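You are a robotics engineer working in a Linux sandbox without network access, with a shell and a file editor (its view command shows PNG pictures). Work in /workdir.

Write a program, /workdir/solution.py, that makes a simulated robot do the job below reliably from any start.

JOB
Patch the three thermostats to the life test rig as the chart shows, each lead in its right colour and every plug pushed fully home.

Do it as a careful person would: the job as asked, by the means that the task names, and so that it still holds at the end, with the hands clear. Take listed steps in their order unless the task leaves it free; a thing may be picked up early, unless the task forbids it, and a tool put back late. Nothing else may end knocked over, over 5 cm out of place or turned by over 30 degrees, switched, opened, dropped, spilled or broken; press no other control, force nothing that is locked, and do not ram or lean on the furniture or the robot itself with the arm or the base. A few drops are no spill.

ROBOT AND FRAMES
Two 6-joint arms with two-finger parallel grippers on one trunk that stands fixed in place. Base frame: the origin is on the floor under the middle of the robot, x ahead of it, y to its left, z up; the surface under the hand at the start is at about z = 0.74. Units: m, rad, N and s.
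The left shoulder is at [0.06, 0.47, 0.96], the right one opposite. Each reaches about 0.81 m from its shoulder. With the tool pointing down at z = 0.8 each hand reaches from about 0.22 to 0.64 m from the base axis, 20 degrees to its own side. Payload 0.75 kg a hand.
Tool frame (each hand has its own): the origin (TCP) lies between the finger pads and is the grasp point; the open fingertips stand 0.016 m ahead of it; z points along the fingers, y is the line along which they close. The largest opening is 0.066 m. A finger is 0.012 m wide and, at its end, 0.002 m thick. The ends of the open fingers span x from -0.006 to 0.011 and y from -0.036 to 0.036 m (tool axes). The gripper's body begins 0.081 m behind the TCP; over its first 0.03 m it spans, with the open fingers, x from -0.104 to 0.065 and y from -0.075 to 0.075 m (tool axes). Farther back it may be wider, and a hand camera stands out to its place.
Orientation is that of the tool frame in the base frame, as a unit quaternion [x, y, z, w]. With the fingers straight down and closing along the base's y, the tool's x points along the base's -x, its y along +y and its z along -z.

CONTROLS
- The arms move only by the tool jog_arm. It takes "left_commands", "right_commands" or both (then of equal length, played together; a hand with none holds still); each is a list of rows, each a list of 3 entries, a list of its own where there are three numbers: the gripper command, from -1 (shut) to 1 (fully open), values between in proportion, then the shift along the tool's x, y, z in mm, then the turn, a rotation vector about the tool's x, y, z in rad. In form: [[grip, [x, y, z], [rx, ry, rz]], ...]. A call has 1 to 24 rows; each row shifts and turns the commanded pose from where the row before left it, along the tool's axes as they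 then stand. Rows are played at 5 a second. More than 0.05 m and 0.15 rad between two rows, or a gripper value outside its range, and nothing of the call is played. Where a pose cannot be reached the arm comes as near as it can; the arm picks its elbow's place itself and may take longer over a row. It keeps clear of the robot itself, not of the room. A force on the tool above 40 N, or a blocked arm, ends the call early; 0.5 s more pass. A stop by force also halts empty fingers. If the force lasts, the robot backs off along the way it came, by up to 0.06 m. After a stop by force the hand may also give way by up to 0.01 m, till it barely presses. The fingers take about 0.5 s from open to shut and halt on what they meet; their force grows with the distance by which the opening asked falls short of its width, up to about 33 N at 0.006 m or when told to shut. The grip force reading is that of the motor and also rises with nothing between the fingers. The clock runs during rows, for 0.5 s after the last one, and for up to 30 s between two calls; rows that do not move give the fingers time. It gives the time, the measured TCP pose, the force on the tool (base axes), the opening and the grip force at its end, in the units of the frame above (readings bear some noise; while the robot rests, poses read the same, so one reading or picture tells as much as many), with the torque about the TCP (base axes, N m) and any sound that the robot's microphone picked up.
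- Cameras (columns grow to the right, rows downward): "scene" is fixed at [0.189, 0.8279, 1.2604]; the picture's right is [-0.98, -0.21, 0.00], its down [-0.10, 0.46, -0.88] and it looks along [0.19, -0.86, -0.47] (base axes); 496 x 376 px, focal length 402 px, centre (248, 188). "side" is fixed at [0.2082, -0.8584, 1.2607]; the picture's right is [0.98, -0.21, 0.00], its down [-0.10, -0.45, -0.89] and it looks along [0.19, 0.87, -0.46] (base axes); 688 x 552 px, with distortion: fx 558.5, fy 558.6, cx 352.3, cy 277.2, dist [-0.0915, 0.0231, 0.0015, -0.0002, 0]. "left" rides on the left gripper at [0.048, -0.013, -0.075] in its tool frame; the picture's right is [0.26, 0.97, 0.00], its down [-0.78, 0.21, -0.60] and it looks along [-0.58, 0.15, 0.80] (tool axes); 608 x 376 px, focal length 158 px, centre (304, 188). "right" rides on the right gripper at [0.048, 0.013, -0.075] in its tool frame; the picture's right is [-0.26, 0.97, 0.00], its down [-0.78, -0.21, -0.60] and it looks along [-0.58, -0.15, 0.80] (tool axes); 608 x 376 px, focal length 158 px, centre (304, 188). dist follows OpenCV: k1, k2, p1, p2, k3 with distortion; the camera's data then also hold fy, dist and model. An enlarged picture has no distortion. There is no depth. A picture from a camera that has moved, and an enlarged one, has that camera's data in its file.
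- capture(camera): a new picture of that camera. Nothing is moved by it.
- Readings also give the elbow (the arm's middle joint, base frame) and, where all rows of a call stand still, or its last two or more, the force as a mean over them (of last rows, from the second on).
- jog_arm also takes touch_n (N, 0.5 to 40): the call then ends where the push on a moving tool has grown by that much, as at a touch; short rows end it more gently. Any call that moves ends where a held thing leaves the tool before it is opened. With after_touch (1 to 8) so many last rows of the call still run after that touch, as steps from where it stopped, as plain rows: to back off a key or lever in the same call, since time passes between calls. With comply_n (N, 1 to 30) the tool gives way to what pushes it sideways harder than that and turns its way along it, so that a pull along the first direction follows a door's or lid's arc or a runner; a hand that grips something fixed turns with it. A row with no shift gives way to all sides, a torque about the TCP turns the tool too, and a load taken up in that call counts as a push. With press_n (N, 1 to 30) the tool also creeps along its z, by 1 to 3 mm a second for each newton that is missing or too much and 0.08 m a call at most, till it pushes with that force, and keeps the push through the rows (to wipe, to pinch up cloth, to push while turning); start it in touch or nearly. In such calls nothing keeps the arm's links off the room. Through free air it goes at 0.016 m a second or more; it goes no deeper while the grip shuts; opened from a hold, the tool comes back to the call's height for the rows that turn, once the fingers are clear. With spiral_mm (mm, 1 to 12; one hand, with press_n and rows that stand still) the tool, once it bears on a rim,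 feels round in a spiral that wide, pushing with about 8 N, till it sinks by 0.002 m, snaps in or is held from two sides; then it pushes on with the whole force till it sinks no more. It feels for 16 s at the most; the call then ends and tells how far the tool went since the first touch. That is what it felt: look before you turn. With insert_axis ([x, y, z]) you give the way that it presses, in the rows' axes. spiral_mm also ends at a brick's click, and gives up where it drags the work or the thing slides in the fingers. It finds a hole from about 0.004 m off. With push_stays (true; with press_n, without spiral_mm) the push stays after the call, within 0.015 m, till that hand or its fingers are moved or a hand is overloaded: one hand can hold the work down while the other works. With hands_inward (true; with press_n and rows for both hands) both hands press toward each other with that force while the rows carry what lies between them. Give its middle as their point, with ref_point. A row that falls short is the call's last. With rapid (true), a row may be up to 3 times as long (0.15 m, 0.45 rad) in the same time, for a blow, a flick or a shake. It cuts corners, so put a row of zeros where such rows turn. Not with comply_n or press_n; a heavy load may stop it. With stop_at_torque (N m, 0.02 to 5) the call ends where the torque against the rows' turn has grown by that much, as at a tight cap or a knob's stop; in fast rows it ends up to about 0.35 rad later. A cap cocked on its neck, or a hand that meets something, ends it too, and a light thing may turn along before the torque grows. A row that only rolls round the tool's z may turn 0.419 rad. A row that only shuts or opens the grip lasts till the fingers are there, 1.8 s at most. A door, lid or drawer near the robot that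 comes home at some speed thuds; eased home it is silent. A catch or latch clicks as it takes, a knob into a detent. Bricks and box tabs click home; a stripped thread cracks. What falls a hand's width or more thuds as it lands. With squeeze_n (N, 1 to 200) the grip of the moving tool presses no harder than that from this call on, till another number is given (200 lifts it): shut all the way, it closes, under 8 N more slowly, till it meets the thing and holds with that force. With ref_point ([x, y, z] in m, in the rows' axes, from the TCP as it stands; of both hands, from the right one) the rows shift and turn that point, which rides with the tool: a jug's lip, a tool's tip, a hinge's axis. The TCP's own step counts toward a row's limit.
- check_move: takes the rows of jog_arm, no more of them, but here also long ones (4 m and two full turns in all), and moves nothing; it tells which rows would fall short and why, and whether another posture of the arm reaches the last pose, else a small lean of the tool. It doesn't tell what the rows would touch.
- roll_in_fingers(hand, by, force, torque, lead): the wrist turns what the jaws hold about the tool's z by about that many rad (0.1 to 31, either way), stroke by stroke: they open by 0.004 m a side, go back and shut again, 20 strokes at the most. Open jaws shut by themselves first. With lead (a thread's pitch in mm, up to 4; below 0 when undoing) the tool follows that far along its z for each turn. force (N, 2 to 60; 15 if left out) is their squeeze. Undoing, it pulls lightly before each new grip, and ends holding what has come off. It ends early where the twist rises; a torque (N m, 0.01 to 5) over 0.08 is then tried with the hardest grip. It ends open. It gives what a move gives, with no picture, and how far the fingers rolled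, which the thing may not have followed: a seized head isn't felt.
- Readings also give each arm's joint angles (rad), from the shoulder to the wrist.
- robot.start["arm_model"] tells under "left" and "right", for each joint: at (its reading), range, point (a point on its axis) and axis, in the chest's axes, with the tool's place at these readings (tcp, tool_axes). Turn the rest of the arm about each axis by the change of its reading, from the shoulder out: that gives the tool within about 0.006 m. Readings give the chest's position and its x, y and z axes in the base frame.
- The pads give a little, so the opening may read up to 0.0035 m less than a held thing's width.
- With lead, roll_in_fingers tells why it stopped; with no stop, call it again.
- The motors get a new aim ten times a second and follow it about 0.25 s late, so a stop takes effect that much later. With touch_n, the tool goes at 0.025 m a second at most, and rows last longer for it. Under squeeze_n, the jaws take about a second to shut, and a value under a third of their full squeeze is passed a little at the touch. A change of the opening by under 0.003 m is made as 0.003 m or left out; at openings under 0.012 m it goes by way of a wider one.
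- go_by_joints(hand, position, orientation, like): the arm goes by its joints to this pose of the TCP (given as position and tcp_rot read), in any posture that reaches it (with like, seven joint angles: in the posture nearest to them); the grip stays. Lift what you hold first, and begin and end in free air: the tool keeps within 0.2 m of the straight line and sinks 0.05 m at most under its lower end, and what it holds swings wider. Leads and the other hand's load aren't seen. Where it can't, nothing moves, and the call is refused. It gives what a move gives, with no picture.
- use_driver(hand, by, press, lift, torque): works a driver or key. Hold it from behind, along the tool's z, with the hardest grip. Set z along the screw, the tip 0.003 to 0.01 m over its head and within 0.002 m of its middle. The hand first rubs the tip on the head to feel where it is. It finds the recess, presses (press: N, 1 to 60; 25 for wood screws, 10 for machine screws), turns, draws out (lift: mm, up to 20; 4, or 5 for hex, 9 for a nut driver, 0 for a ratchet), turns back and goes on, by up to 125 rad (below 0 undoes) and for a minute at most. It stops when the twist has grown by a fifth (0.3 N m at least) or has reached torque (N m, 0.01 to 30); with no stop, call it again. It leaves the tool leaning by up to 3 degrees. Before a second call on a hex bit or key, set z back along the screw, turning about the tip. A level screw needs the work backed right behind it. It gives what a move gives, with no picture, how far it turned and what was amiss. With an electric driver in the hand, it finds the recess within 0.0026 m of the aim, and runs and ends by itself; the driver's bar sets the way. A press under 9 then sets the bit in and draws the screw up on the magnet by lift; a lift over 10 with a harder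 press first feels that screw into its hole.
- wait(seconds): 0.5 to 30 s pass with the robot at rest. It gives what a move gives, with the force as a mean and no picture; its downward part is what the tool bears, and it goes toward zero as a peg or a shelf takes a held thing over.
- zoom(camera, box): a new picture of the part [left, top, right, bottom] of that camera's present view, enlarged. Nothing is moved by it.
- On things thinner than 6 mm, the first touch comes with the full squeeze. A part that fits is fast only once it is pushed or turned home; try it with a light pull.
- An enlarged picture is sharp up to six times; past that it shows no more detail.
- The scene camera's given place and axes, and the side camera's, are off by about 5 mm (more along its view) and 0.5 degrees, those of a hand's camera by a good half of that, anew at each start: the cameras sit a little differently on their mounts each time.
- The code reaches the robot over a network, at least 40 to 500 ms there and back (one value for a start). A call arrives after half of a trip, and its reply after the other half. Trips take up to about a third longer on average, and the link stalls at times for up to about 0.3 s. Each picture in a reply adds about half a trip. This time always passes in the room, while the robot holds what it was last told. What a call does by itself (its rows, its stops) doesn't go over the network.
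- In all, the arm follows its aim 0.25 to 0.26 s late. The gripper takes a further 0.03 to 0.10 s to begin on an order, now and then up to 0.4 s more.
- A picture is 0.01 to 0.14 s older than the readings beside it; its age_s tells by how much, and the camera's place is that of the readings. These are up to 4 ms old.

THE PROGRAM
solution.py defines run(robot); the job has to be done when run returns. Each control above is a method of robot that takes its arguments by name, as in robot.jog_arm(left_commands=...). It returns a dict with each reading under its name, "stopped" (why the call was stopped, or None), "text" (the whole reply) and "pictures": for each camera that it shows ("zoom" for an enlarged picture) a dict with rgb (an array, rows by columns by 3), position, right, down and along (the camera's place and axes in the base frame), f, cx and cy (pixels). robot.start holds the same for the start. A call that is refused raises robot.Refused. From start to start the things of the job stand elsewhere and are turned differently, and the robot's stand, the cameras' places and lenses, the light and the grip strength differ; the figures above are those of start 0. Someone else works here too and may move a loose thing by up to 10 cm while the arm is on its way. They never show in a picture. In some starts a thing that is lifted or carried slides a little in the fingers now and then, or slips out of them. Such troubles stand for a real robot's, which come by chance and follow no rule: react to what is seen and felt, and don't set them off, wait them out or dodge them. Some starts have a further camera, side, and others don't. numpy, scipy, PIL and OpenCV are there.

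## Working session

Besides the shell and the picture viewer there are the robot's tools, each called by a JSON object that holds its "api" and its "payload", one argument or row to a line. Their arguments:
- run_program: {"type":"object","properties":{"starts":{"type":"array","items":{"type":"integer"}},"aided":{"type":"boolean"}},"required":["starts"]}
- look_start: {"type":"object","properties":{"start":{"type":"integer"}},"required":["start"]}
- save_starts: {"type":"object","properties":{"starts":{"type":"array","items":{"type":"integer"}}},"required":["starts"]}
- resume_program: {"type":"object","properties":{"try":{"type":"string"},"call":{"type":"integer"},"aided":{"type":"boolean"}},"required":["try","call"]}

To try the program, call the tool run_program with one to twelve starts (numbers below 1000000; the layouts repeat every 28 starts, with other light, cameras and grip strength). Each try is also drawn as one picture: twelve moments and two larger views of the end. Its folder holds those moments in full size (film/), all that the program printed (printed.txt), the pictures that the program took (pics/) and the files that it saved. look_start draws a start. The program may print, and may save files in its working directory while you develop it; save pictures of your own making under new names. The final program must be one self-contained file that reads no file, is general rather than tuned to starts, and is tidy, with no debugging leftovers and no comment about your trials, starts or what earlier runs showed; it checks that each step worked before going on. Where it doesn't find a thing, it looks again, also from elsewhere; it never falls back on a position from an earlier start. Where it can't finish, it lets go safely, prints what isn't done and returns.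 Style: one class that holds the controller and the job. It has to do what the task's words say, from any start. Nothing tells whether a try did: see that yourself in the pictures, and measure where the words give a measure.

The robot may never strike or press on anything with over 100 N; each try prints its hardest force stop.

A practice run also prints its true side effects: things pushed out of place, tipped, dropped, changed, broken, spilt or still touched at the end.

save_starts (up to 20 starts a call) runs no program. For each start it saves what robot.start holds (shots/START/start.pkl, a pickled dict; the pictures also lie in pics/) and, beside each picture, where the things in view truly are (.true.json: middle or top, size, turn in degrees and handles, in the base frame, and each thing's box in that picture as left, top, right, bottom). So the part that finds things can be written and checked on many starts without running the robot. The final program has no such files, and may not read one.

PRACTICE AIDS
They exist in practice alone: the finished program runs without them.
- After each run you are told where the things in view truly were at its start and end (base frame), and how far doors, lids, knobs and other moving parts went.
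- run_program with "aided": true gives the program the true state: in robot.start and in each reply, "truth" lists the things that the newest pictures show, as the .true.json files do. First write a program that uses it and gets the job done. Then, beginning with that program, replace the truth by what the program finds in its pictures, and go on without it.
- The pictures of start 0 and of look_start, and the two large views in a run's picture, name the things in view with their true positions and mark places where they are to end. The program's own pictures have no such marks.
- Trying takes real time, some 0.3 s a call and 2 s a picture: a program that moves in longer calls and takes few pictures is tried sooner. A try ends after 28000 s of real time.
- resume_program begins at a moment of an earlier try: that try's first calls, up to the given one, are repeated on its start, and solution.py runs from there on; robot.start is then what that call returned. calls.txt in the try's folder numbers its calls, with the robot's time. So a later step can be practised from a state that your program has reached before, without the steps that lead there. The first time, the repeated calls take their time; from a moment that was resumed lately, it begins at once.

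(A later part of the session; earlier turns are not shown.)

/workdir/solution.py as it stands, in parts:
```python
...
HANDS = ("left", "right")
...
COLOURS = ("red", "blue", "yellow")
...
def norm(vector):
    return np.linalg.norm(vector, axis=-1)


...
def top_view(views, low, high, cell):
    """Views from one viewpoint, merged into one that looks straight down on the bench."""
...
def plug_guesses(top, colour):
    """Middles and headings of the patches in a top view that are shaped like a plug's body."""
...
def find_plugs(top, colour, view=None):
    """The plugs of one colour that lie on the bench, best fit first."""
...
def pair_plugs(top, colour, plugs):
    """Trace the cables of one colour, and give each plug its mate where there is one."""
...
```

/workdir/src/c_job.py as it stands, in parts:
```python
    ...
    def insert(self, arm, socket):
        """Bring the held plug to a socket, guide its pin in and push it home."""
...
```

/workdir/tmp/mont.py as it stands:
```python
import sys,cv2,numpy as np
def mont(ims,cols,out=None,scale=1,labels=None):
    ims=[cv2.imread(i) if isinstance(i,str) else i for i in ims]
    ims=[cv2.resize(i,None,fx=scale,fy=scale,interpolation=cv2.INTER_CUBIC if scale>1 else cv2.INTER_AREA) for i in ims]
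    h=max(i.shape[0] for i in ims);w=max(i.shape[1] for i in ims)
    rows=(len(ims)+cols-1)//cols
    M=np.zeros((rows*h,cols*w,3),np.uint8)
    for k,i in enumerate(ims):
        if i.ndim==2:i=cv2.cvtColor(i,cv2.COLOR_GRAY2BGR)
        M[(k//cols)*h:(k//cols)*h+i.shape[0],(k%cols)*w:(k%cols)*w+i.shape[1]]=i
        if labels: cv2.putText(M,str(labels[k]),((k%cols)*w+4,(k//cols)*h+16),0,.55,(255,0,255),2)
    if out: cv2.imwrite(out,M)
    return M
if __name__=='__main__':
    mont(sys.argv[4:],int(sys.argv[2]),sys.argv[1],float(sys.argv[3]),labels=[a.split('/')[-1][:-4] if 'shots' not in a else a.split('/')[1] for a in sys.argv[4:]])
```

View /workdir/tmp/m.png

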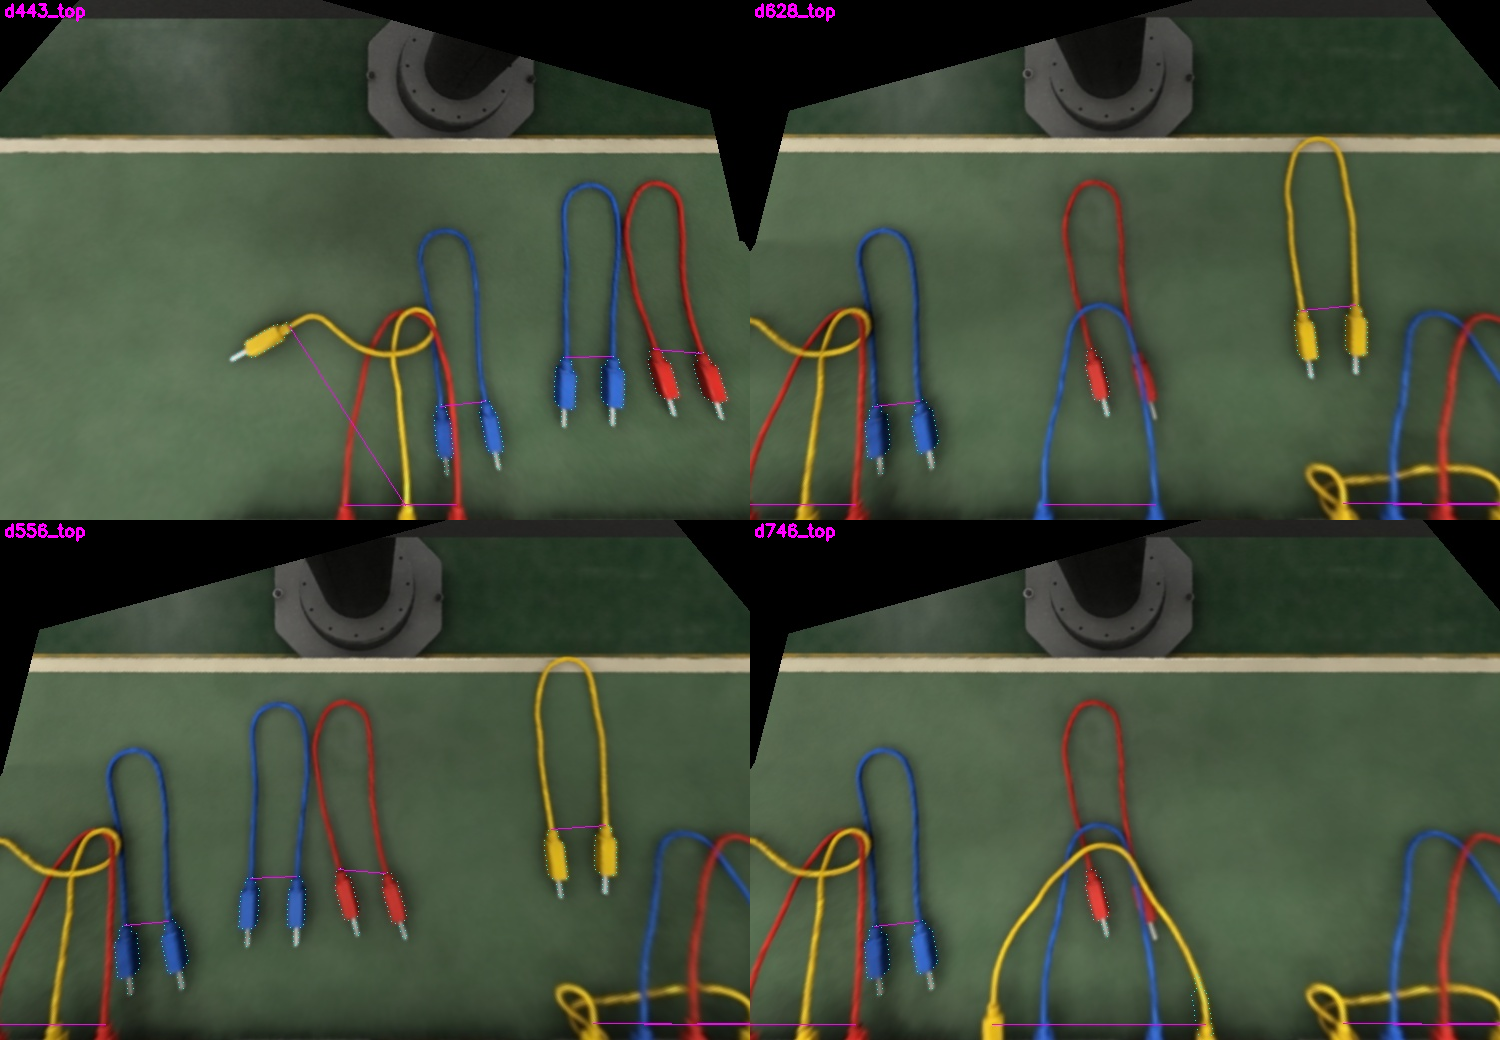

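```bash
cd /workdir && R=runs/012_start8; sed -n '/^443 ==/,/^549/p' $R/log.txt | cut -c1-150; grep -h "stopped in row" runs/012_start*/log.txt | cut -c1-260 | head -3; python3 tmp/mont.py tmp/m.png 3 0.8 $R/d445_near.jpg $R/d449_near.jpg $R/d469_near.jpg $R/d490_near.jpg $R/d530_near.jpg $R/d549_near.jpg; python3 - <<'E'
import pickle,sys
sys.path.insert(0,'/workdir')
for r in ('012_start0','012_start8'):
    for p in pickle.load(open(f'/workdir/runs/{r}/pushes.pkl','rb')):
        if p[8]: print(p[8])
E
```

```text
443 == socket 17 yellow [ 429.48 -302.50  746.07] -61 right pitch=16 roll=0 back=0.018 0
445 near [ 427.43 -301.31  749.30] [ 19.22 -13.48 -59.26] 0.91 1.00
449 near [ 427.59 -302.13  749.43] [ 28.76 -18.94 -57.47] 0.93 0.97
453 touch -0.1 [1.41 0.39 0.93]
454 opening 0.015
454 TROUBLE the fingers did not close on the plug alone
463 checkpoint 463
463 scan r469/71 r466/34 b473/-11 b474/-50 b508/-106? y432/-302
463 == socket 17 yellow [ 431.73 -301.98  746.19] -59 right pitch=16 roll=0 back=0.018 0
465 near [ 429.67 -299.99  749.62] [ 15.20  -7.53 -58.66] 0.83 0.81
469 near [ 430.29 -300.99  749.48] [ 27.84 -17.95 -56.22] 0.94 0.93
474 touch -0.0 [1.14 1.50 1.01]
475 opening 0.015
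475 TROUBLE the fingers did not close on the plug alone
484 checkpoint 484
484 scan b474/-10 b475/-49 b509/-105 b513/-144 y434/-299
484 == socket 17 yellow [ 433.67 -299.04  746.00] -57 right pitch=16 roll=0 back=0.018 0
486 near [ 431.65 -299.17  748.98] [ 19.87 -14.16 -55.75] 0.91 0.97
490 near [ 431.92 -299.56  749.59] [ 28.49 -18.04 -54.89] 0.94 0.96
493 touch -0.3 [-0.97 -1.81  0.72]
494 opening 0.015
494 TROUBLE the fingers did not close on the plug alone
503 checkpoint 503
503 scan r469/71 r467/33 b474/-12 b474/-50 b509/-106 b513/-145 y433/-299
503 == socket 17 yellow [ 433.03 -298.59  746.26] -58 right pitch=16 roll=0 back=0.018 0
505 near [ 431.67 -298.05  749.23] [ 18.46 -12.50 -55.93] 0.84 0.97
509 near [ 431.92 -298.43  749.46] [ 29.60 -18.46 -54.51] 0.95 0.97
514 touch -0.1 [ 0.36 -0.79  0.92]
515 opening 0.015
515 TROUBLE the fingers did not close on the plug alone
524 checkpoint 524
524 scan r469/71 r466/33 b473/-12 b474/-50 b508/-106? y433/-300
524 == socket 17 yellow [ 433.16 -300.14  746.14] -57 right pitch=16 roll=0 back=0.018 0
526 near [ 431.56 -297.87  749.90] [ 16.81  -8.93 -55.95] 0.82 0.48
530 near [ 432.91 -298.54  749.62] [ 29.01 -17.66 -53.38] 0.94 1.00
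533 touch -0.1 [-2.53 -2.05  0.92]
534 opening 0.015
534 TROUBLE the fingers did not close on the plug alone
543 checkpoint 543
543 scan b474/-11 b475/-49 b509/-105 b513/-144 y435/-298
543 == socket 17 yellow [ 434.72 -298.06  746.06] -55 right pitch=16 roll=0 back=0.018 0
545 near [ 433.05 -298.24  749.06] [ 19.62 -13.12 -53.46] 0.91 0.97
549 near None
1099   push 20 [18.34  0.80 -0.84] [ 1.50 -0.70  2.30] [-0.39  0.16  0.42] SNAP stopped in row 11 (left hand): the arm was blocked; the commanded pose is now the measured
1182   push 20 [13.48 -0.77 -3.25] [-21.88   0.84  -6.84] [-0.30  0.45  0.21]  stopped in row 9 (left hand): the arm was blocked; the commanded pose is now the measured 
1219   push 14 [17.02 -0.16 -1.52] [ 3.90 -6.40  0.80] [-0.62  0.01  0.09] SNAP stopped in row 15 (left hand): the arm was blocked; the commanded pose is now the measured
stopped in row 11 (left hand): the arm was blocked; the commanded pose is now the measured one
stopped in row 9 (left hand): the arm was blocked; the commanded pose is now the measured one
stopped in row 15 (left hand): the arm was blocked; the commanded pose is now the measured one
stopped in row 7 (right hand): the arm was blocked; the commanded pose is now the measured one
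stopped in row 4 (right hand): the force on the tool passed its limit at 40 N (the readings are from after the stop); the commanded pose is now the measured one
stopped in row 8 (left hand): the force on the tool passed its limit at 40 N (the readings are from after the stop); the commanded pose is now the measured one
stopped in row 4 (left hand): the arm was blocked; the commanded pose is now the measured one
stopped in row 8 (left hand): the arm was blocked; the commanded pose is now the measured one
```

View /workdir/tmp/m.png

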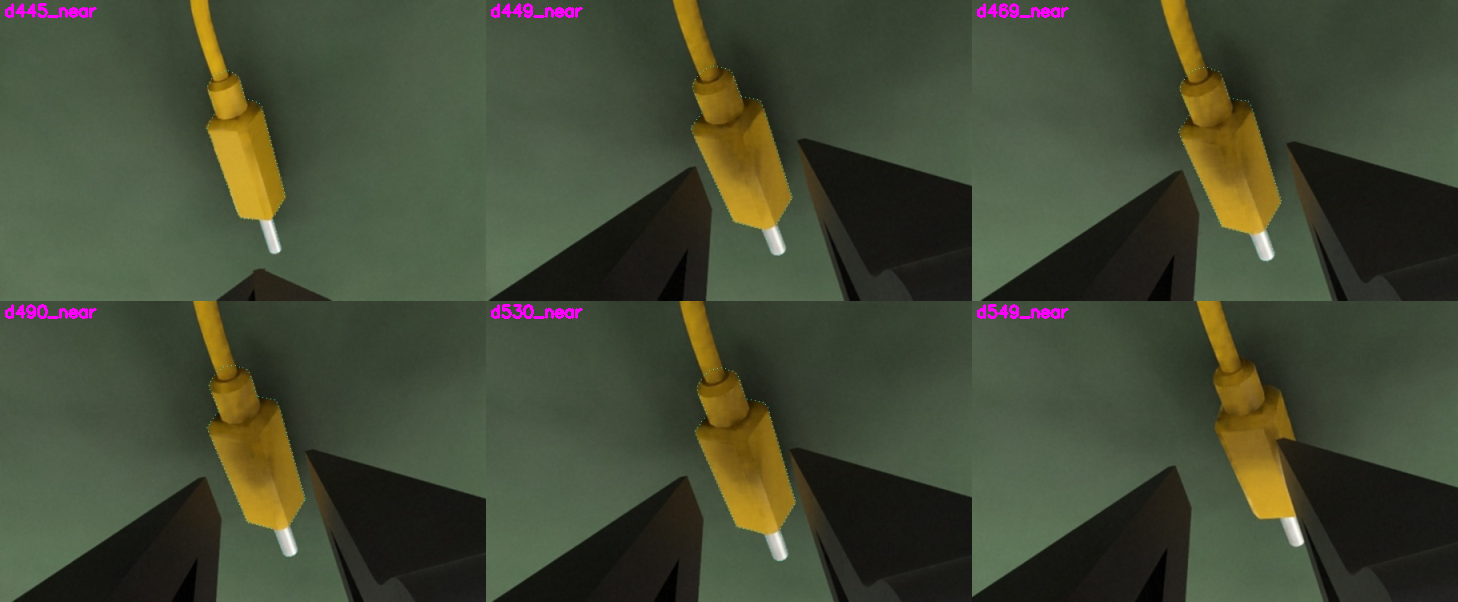

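```bash
cd /workdir && cat > tmp/st.py <<'E'
import pickle,sys,numpy as np
sys.path.insert(0,'/workdir')
from solution import *
D=[]
for r in ('012_start0','012_start8'):
    P=pickle.load(open(f'/workdir/runs/{r}/pushes.pkl','rb'))
    for hand in HANDS:
        L=[];T=[]
        for h,force,q,lead,F,M,off,snap,stop,(tcp,tool,ax,pts) in P:
            if h!=hand or stop: continue
            tau=-(np.cross(ax,tcp-pts)@F+ax@M)
            L.append(lead);T.append(tau)
            J=np.cross(ax,tcp-pts).T
            D.append((norm(J@lead)*1e3,np.abs(lead).max()*1e3,np.degrees(norm(ax.T@lead)),force,tcp[1],norm(F)))
        L=np.array(L);T=np.array(T)
        print(r,hand,len(L))
        for j in range(6):
            A=np.c_[L[:,j],np.ones(len(L))];c=np.linalg.lstsq(A,T[:,j],rcond=None)[0]
            print('  j',j,'K %.1f off %.2f resid %.2f  lead range'%(c[0],c[1],np.std(T[:,j]-A@c)),L[:,j].min().round(3),L[:,j].max().round(3))
D=np.array(sorted(D));print(D[-14:])
E
python3 tmp/st.py
```

```text
012_start0 left 32
  j 0 K 78.8 off 0.33 resid 0.32  lead range -0.094 -0.006
  j 1 K 175.6 off -2.49 resid 1.00  lead range -0.039 0.021
  j 2 K 181.1 off -2.26 resid 1.43  lead range -0.057 -0.005
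  j 3 K 46.5 off -0.32 resid 0.30  lead range -0.041 0.003
  j 4 K 37.1 off -3.48 resid 0.76  lead range -0.056 0.0
  j 5 K 8.4 off -0.10 resid 0.08  lead range -0.017 0.009
012_start0 right 25
  j 0 K 84.9 off 0.32 resid 0.30  lead range -0.103 -0.01
  j 1 K 154.0 off -2.37 resid 1.00  lead range -0.04 0.02
  j 2 K 174.5 off -2.90 resid 1.48  lead range -0.052 -0.013
  j 3 K 31.0 off -0.44 resid 0.33  lead range -0.041 0.003
  j 4 K 10.9 off -3.91 resid 1.00  lead range -0.057 -0.007
  j 5 K 8.0 off -0.11 resid 0.11  lead range -0.015 0.03
012_start8 left 26
  j 0 K 78.4 off 0.41 resid 0.47  lead range -0.123 -0.007
  j 1 K 193.6 off -2.54 resid 1.15  lead range -0.03 0.017
  j 2 K 168.4 off -2.39 resid 1.82  lead range -0.044 -0.012
  j 3 K 38.1 off -0.23 resid 0.27  lead range -0.045 0.009
  j 4 K 42.1 off -3.16 resid 0.75  lead range -0.042 -0.001
  j 5 K 2.1 off -0.04 resid 0.09  lead range -0.016 0.012
012_start8 right 11
  j 0 K 86.7 off 0.58 resid 0.22  lead range -0.074 -0.013
  j 1 K 155.5 off -2.32 resid 0.66  lead range -0.038 0.017
  j 2 K 177.7 off -3.06 resid 0.91  lead range -0.041 -0.013
  j 3 K 34.0 off -0.49 resid 0.20  lead range -0.04 0.007
  j 4 K 7.8 off -4.35 resid 0.67  lead range -0.059 -0.01
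  j 5 K 2.9 off -0.11 resid 0.11  lead range -0.021 0.012
[[ 56.91  70.03   7.09  14.00   0.16  22.81]
 [ 58.77  60.48   8.15  14.00  -0.18  26.51]
 [ 59.06  64.64   7.78  20.00  -0.22  18.96]
 [ 59.33  72.06   7.10  14.00   0.10  33.17]
 [ 59.75  64.51   8.03  20.00  -0.22  30.09]
 [ 63.98  72.79   8.37  20.00   0.19  23.91]
 [ 64.93  82.20   7.28  20.00   0.16  25.55]
 [ 65.08  75.27   8.28  20.00  -0.19  20.94]
 [ 66.97  74.45   8.40  20.00  -0.18  29.43]
 [ 72.78  94.04   6.75  14.00  -0.02  35.03]
 [ 77.61  97.96   7.12  14.00  -0.01  18.84]
 [ 83.24 103.03   8.35  14.00   0.02  28.34]
 [ 85.10 106.66   7.82  14.00  -0.04  22.00]
 [ 96.23 122.81   8.65  20.00  -0.00  31.65]]
```

```bash
cd /workdir && cat > tmp/st2.py <<'E'
import pickle,sys,numpy as np
sys.path.insert(0,'/workdir')
from solution import *
np.set_printoptions(precision=1)
for r in ('012_start0',):
    P=pickle.load(open(f'/workdir/runs/{r}/pushes.pkl','rb'))
    for h,force,q,lead,F,M,off,snap,stop,(tcp,tool,ax,pts) in P[:11]+P[-26:]:
        tau=-(np.cross(ax,tcp-pts)@F+ax@M)
        print(h[0],'%2d'%force,'lead',lead*1e3,'tau',tau,'M',M,'d %.1f'%(off[0]*1e3),'S' if snap else '','STOP' if stop else '', 'q4 %.2f'%q[4])
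print(np.cross(ax,tcp-pts))
E
python3 tmp/st2.py
```

```text
l  0 lead [-22.4  14.2 -29.7  -1.8 -10.7 -16.6] tau [-1.2 -0.4 -7.1 -0.8 -4.5 -0.2] M [-0.1 -0.3  0.2] d 2.7   q4 0.84
l  7 lead [-41.7   2.2 -30.2 -22.4 -29.1  -2.6] tau [-2.8 -2.4 -7.9 -1.6 -4.7 -0.2] M [-0.1  0.3  0.2] d 8.3   q4 0.84
l 14 lead [-70.0 -26.6 -42.7 -32.5 -45.2  -1.4] tau [-5.3 -5.9 -8.7 -2.0 -4.5  0.0] M [0.5 0.7 0.1] d 8.5   q4 0.84
l 20 lead [-82.2 -32.8 -46.3 -34.5 -37.2  -9.2] tau [ -6.1  -8.7 -10.4  -2.5  -4.5  -0.0] M [0.2 0.6 0.1] d 18.4 S  q4 0.82
l  0 lead [-15.6  16.5 -22.5  -3.8 -13.2 -13.5] tau [-0.9  0.4 -6.1 -0.6 -3.4 -0.1] M [-0.1 -0.3  0.1] d 6.8   q4 0.62
l  7 lead [-26.9   3.0 -30.8 -26.3 -32.2   3.3] tau [-2.1 -2.0 -8.5 -1.0 -4.4 -0.1] M [0.1 0.1 0.1] d 10.1   q4 0.62
l 14 lead [-45.4  -6.9 -45.1 -30.6 -53.3   1.0] tau [ -3.3  -3.5 -11.4  -1.6  -5.9  -0.1] M [0.1 0.6 0.1] d 10.3   q4 0.62
l 20 lead [-53.3 -35.3 -56.4 -29.0 -42.5  -9.2] tau [ -3.7  -9.4 -13.2  -1.9  -5.4  -0.2] M [-0.0  0.5  0.2] d 17.5 S  q4 0.59
l  0 lead [ -9.1  17.5 -20.7   0.6  -3.8   1.1] tau [-0.7 -0.6 -5.0  0.0 -3.8 -0.2] M [ 0.1 -0.2  0.1] d 11.0   q4 1.25
l  7 lead [-29.3   3.8 -27.1 -12.1 -30.2   8.8] tau [-2.2 -0.9 -5.9 -0.7 -4.8 -0.0] M [0.0 0.3 0.0] d 13.1   q4 1.25
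l 14 lead [-49.3  -3.8 -36.5 -20.6 -35.0   2.1] tau [-3.6 -3.4 -7.5 -1.2 -5.2 -0.1] M [0.2 0.7 0.0] d 19.6 S  q4 1.23
r 14 lead [-54.5 -32.1 -39.5 -37.1 -53.9   2.9] tau [ -4.1  -7.4 -11.1  -1.9  -5.3  -0.1] M [-0.2  0.8 -0.1] d 9.7   q4 0.75
r 20 lead [-64.5 -39.7 -42.7 -38.7 -52.8  -2.3] tau [ -5.1 -10.0 -12.9  -2.0  -5.3   0.0] M [-0.0  0.2  0.0] d 18.3 S  q4 0.73
r  0 lead [-12.0  11.1 -14.7  -4.8 -12.5   2.3] tau [-0.7  0.3 -5.8 -0.5 -2.6 -0.1] M [ 0.1 -0.3 -0.1] d 9.9   q4 0.40
r  7 lead [-20.4  -1.5 -24.9 -30.2 -40.8  29.6] tau [-1.3 -1.6 -9.1 -0.6 -4.1  0.1] M [ 0.1 -0.0  0.1] d 11.3   q4 0.41
r 14 lead [-31.0 -31.9 -28.4 -41.1 -56.9  29.3] tau [-3.1 -4.9 -8.0 -0.9 -3.4  0.0] M [-0.3  0.8 -0.1] d 11.4   q4 0.41
r 20 lead [-34.0 -38.7 -44.6 -30.6 -42.2  22.2] tau [ -2.3  -9.1 -11.8  -0.9  -4.5   0.1] M [-0.2  0.6  0.0] d 17.7 S  q4 0.38
l  0 lead [-22.0  11.5 -20.3  -4.3 -22.6  -7.5] tau [-1.2 -0.4 -7.0 -0.8 -5.4 -0.3] M [-0.1 -0.4  0.3] d 2.9   q4 1.01
l  7 lead [-45.7  -1.0 -18.6 -23.7 -35.1  -1.1] tau [-3.5 -1.1 -5.3 -1.5 -4.0 -0.1] M [0.2 0.4 0.2] d 9.6   q4 1.00
l 14 lead [-72.1 -29.2 -30.6 -37.7 -47.0   6.9] tau [ -4.9  -9.4 -12.3  -2.6  -6.5  -0.0] M [0.1 0.6 0.1] d 15.1   q4 0.99
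l 20 lead [0.0 0.0 0.0 0.0 0.0 0.0] tau [ 0.3  1.8  1.4  0.2  0.6 -0.0] M [-0.1 -0.2  0.0] d 18.3 S STOP q4 0.98
l  0 lead [-20.6  15.0 -25.6  -8.1  -9.4 -10.6] tau [-1.9 -1.1 -5.9 -0.4 -4.7 -0.3] M [-0.1 -0.1  0.3] d 3.0   q4 0.84
l  7 lead [-62.9   4.6 -29.3 -30.5 -31.1  -6.0] tau [-5.1 -0.9 -4.6 -1.2 -4.1 -0.3] M [0.4 0.5 0.2] d 3.2   q4 0.85
l 14 lead [-94.0 -10.1 -32.3 -41.4 -28.9   3.0] tau [ -7.6  -7.3 -10.2  -1.6  -6.3  -0.1] M [-0.2  0.1 -0.0] d 12.8   q4 0.83
l 20 lead [0.0 0.0 0.0 0.0 0.0 0.0] tau [-10.2  -7.0  -6.7  -2.2  -3.4  -0.1] M [-0.2 -0.0  0.1] d 13.5  STOP q4 0.82
l  0 lead [-11.1  14.5 -17.1   2.1   0.2  -5.8] tau [-0.8  0.3 -4.0 -0.1 -3.1 -0.1] M [-0.2 -0.2  0.3] d 11.8   q4 0.56
l  7 lead [-55.5   0.0  -8.1 -14.1 -23.6   6.5] tau [-4.1 -2.2 -4.5 -0.6 -3.3 -0.0] M [ 0.2  0.3 -0.1] d 15.0   q4 0.57
l 14 lead [0.0 0.0 0.0 0.0 0.0 0.0] tau [-0.6  1.7  2.0 -0.1  1.1 -0.1] M [0.1 0.1 0.1] d 17.0 S STOP q4 0.54
l  0 lead [-19.3  21.0 -25.9   2.6 -14.6 -17.0] tau [-0.2 -0.2 -5.7 -0.5 -5.1 -0.3] M [-0.1 -0.3  0.2] d 5.9   q4 1.10
l  7 lead [-46.8   4.6 -16.4 -18.1 -32.0  -4.3] tau [-3.0 -1.2 -4.9 -1.2 -4.0 -0.2] M [0.2 0.0 0.2] d 11.7   q4 1.10
l 14 lead [-78.0 -11.6  -4.6 -39.4 -39.8  -0.8] tau [-5.4 -3.5 -5.3 -2.4 -3.5 -0.3] M [0.1 0.5 0.3] d 15.4 S  q4 1.10
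r  0 lead [-22.5  14.9 -27.5  -4.0  -6.6 -10.1] tau [-2.1 -1.1 -6.0 -0.4 -4.8 -0.3] M [ 0.2 -0.3 -0.4] d 2.5   q4 0.87
r  7 lead [-65.7   0.6 -22.1 -20.9 -35.3  -5.0] tau [-5.3 -0.7 -3.7 -1.3 -3.4 -0.3] M [-0.4  0.4 -0.3] d 3.3   q4 0.87
r 14 lead [-103.0  -30.1  -24.3  -37.4  -44.6    6.9] tau [-8.6 -7.6 -8.7 -1.9 -5.2 -0.1] M [ 0.1  0.2 -0.0] d 7.7   q4 0.87
r 20 lead [0.0 0.0 0.0 0.0 0.0 0.0] tau [-0.1 -2.7 -4.9  0.1 -3.3 -0.0] M [ 0.1 -0.0 -0.0] d 7.8  STOP q4 0.86
r  0 lead [-20.5  17.7 -26.2  -9.1 -16.1 -12.9] tau [-1.0 -0.6 -6.9 -0.8 -6.3 -0.4] M [ 0.1 -0.3 -0.4] d 2.9   q4 1.16
r  7 lead [0.0 0.0 0.0 0.0 0.0 0.0] tau [ 0.3 -1.5 -3.1 -0.1 -2.3 -0.0] M [ 0.1 -0.1  0.0] d 2.9  STOP q4 1.17
[[-0.4  0.4  0.0]
 [-0.1 -0.1 -0.6]
 [-0.2 -0.2 -0.3]
 [-0.1  0.1 -0.0]
 [-0.1 -0.2 -0.0]
 [ 0.0 -0.0  0.0]]
```

```bash
cd /workdir && cat > tmp/tm.py <<'E'
import pickle,sys,time,numpy as np
sys.path.insert(0,'/workdir')
from solution import *
views,top,seated,rig=pickle.load(open('runs/012_start8/d628_top.pkl','rb'))
for v in views: v.image=v.image.astype(np.float32)
t=time.process_time(); top=top_view(views,(0.15,-0.25),(rig[0]+.002,0.35),0.0008); print('top',time.process_time()-t, [v.f for v in views], views[0].image.shape)
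for c in COLOURS:
    t=time.process_time(); g=plug_guesses(top,c); t1=time.process_time(); f=find_plugs(top,c); t2=time.process_time()
    s=[p for p in seated.values() if p.colour==c and abs(p.origin[1]-0.05)<0.28]
    C=pair_plugs(top,c,s+f); t3=time.process_time()
    print(c,len(g),len(f),len(s),'guess %.2f find %.2f pair %.2f'%(t1-t,t2-t1,t3-t2)); print(np.minimum(C,99).round(0))
E
python3 tmp/tm.py; nproc; ls runs/012_start8/pics | wc -l; du -sh runs/012_start8/pics
```

```text
top 0.16915123099999996 [240.5, 237.6, 257.3] (376, 608, 3)
red 9 2 3 guess 0.09 find 0.27 pair 0.40
[[20.00 99.00 99.00 99.00 99.00]
 [99.00 61.00  9.00 99.00 99.00]
 [99.00  9.00 80.00 99.00 99.00]
 [99.00 99.00 99.00 12.00  7.00]
 [99.00 99.00 99.00  7.00 25.00]]
blue 10 2 3 guess 0.09 find 0.30 pair 0.41
[[16.00 99.00 99.00 99.00 99.00]
 [99.00 79.00  7.00 99.00 99.00]
 [99.00  7.00 79.00 99.00 99.00]
 [99.00 99.00 99.00 32.00  4.00]
 [99.00 99.00 99.00  4.00 30.00]]
yellow 30 3 3 guess 0.09 find 0.66 pair 0.50
[[14.00 13.00 99.00 99.00 99.00 19.00]
 [13.00 39.00 99.00 99.00 99.00 23.00]
 [99.00 99.00  4.00 99.00 99.00 99.00]
 [99.00 99.00 99.00 48.00  2.00 99.00]
 [99.00 99.00 99.00  2.00 51.00 99.00]
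 [19.00 23.00 99.00 99.00 99.00 57.00]]
2
398
60M	runs/012_start8/pics
```

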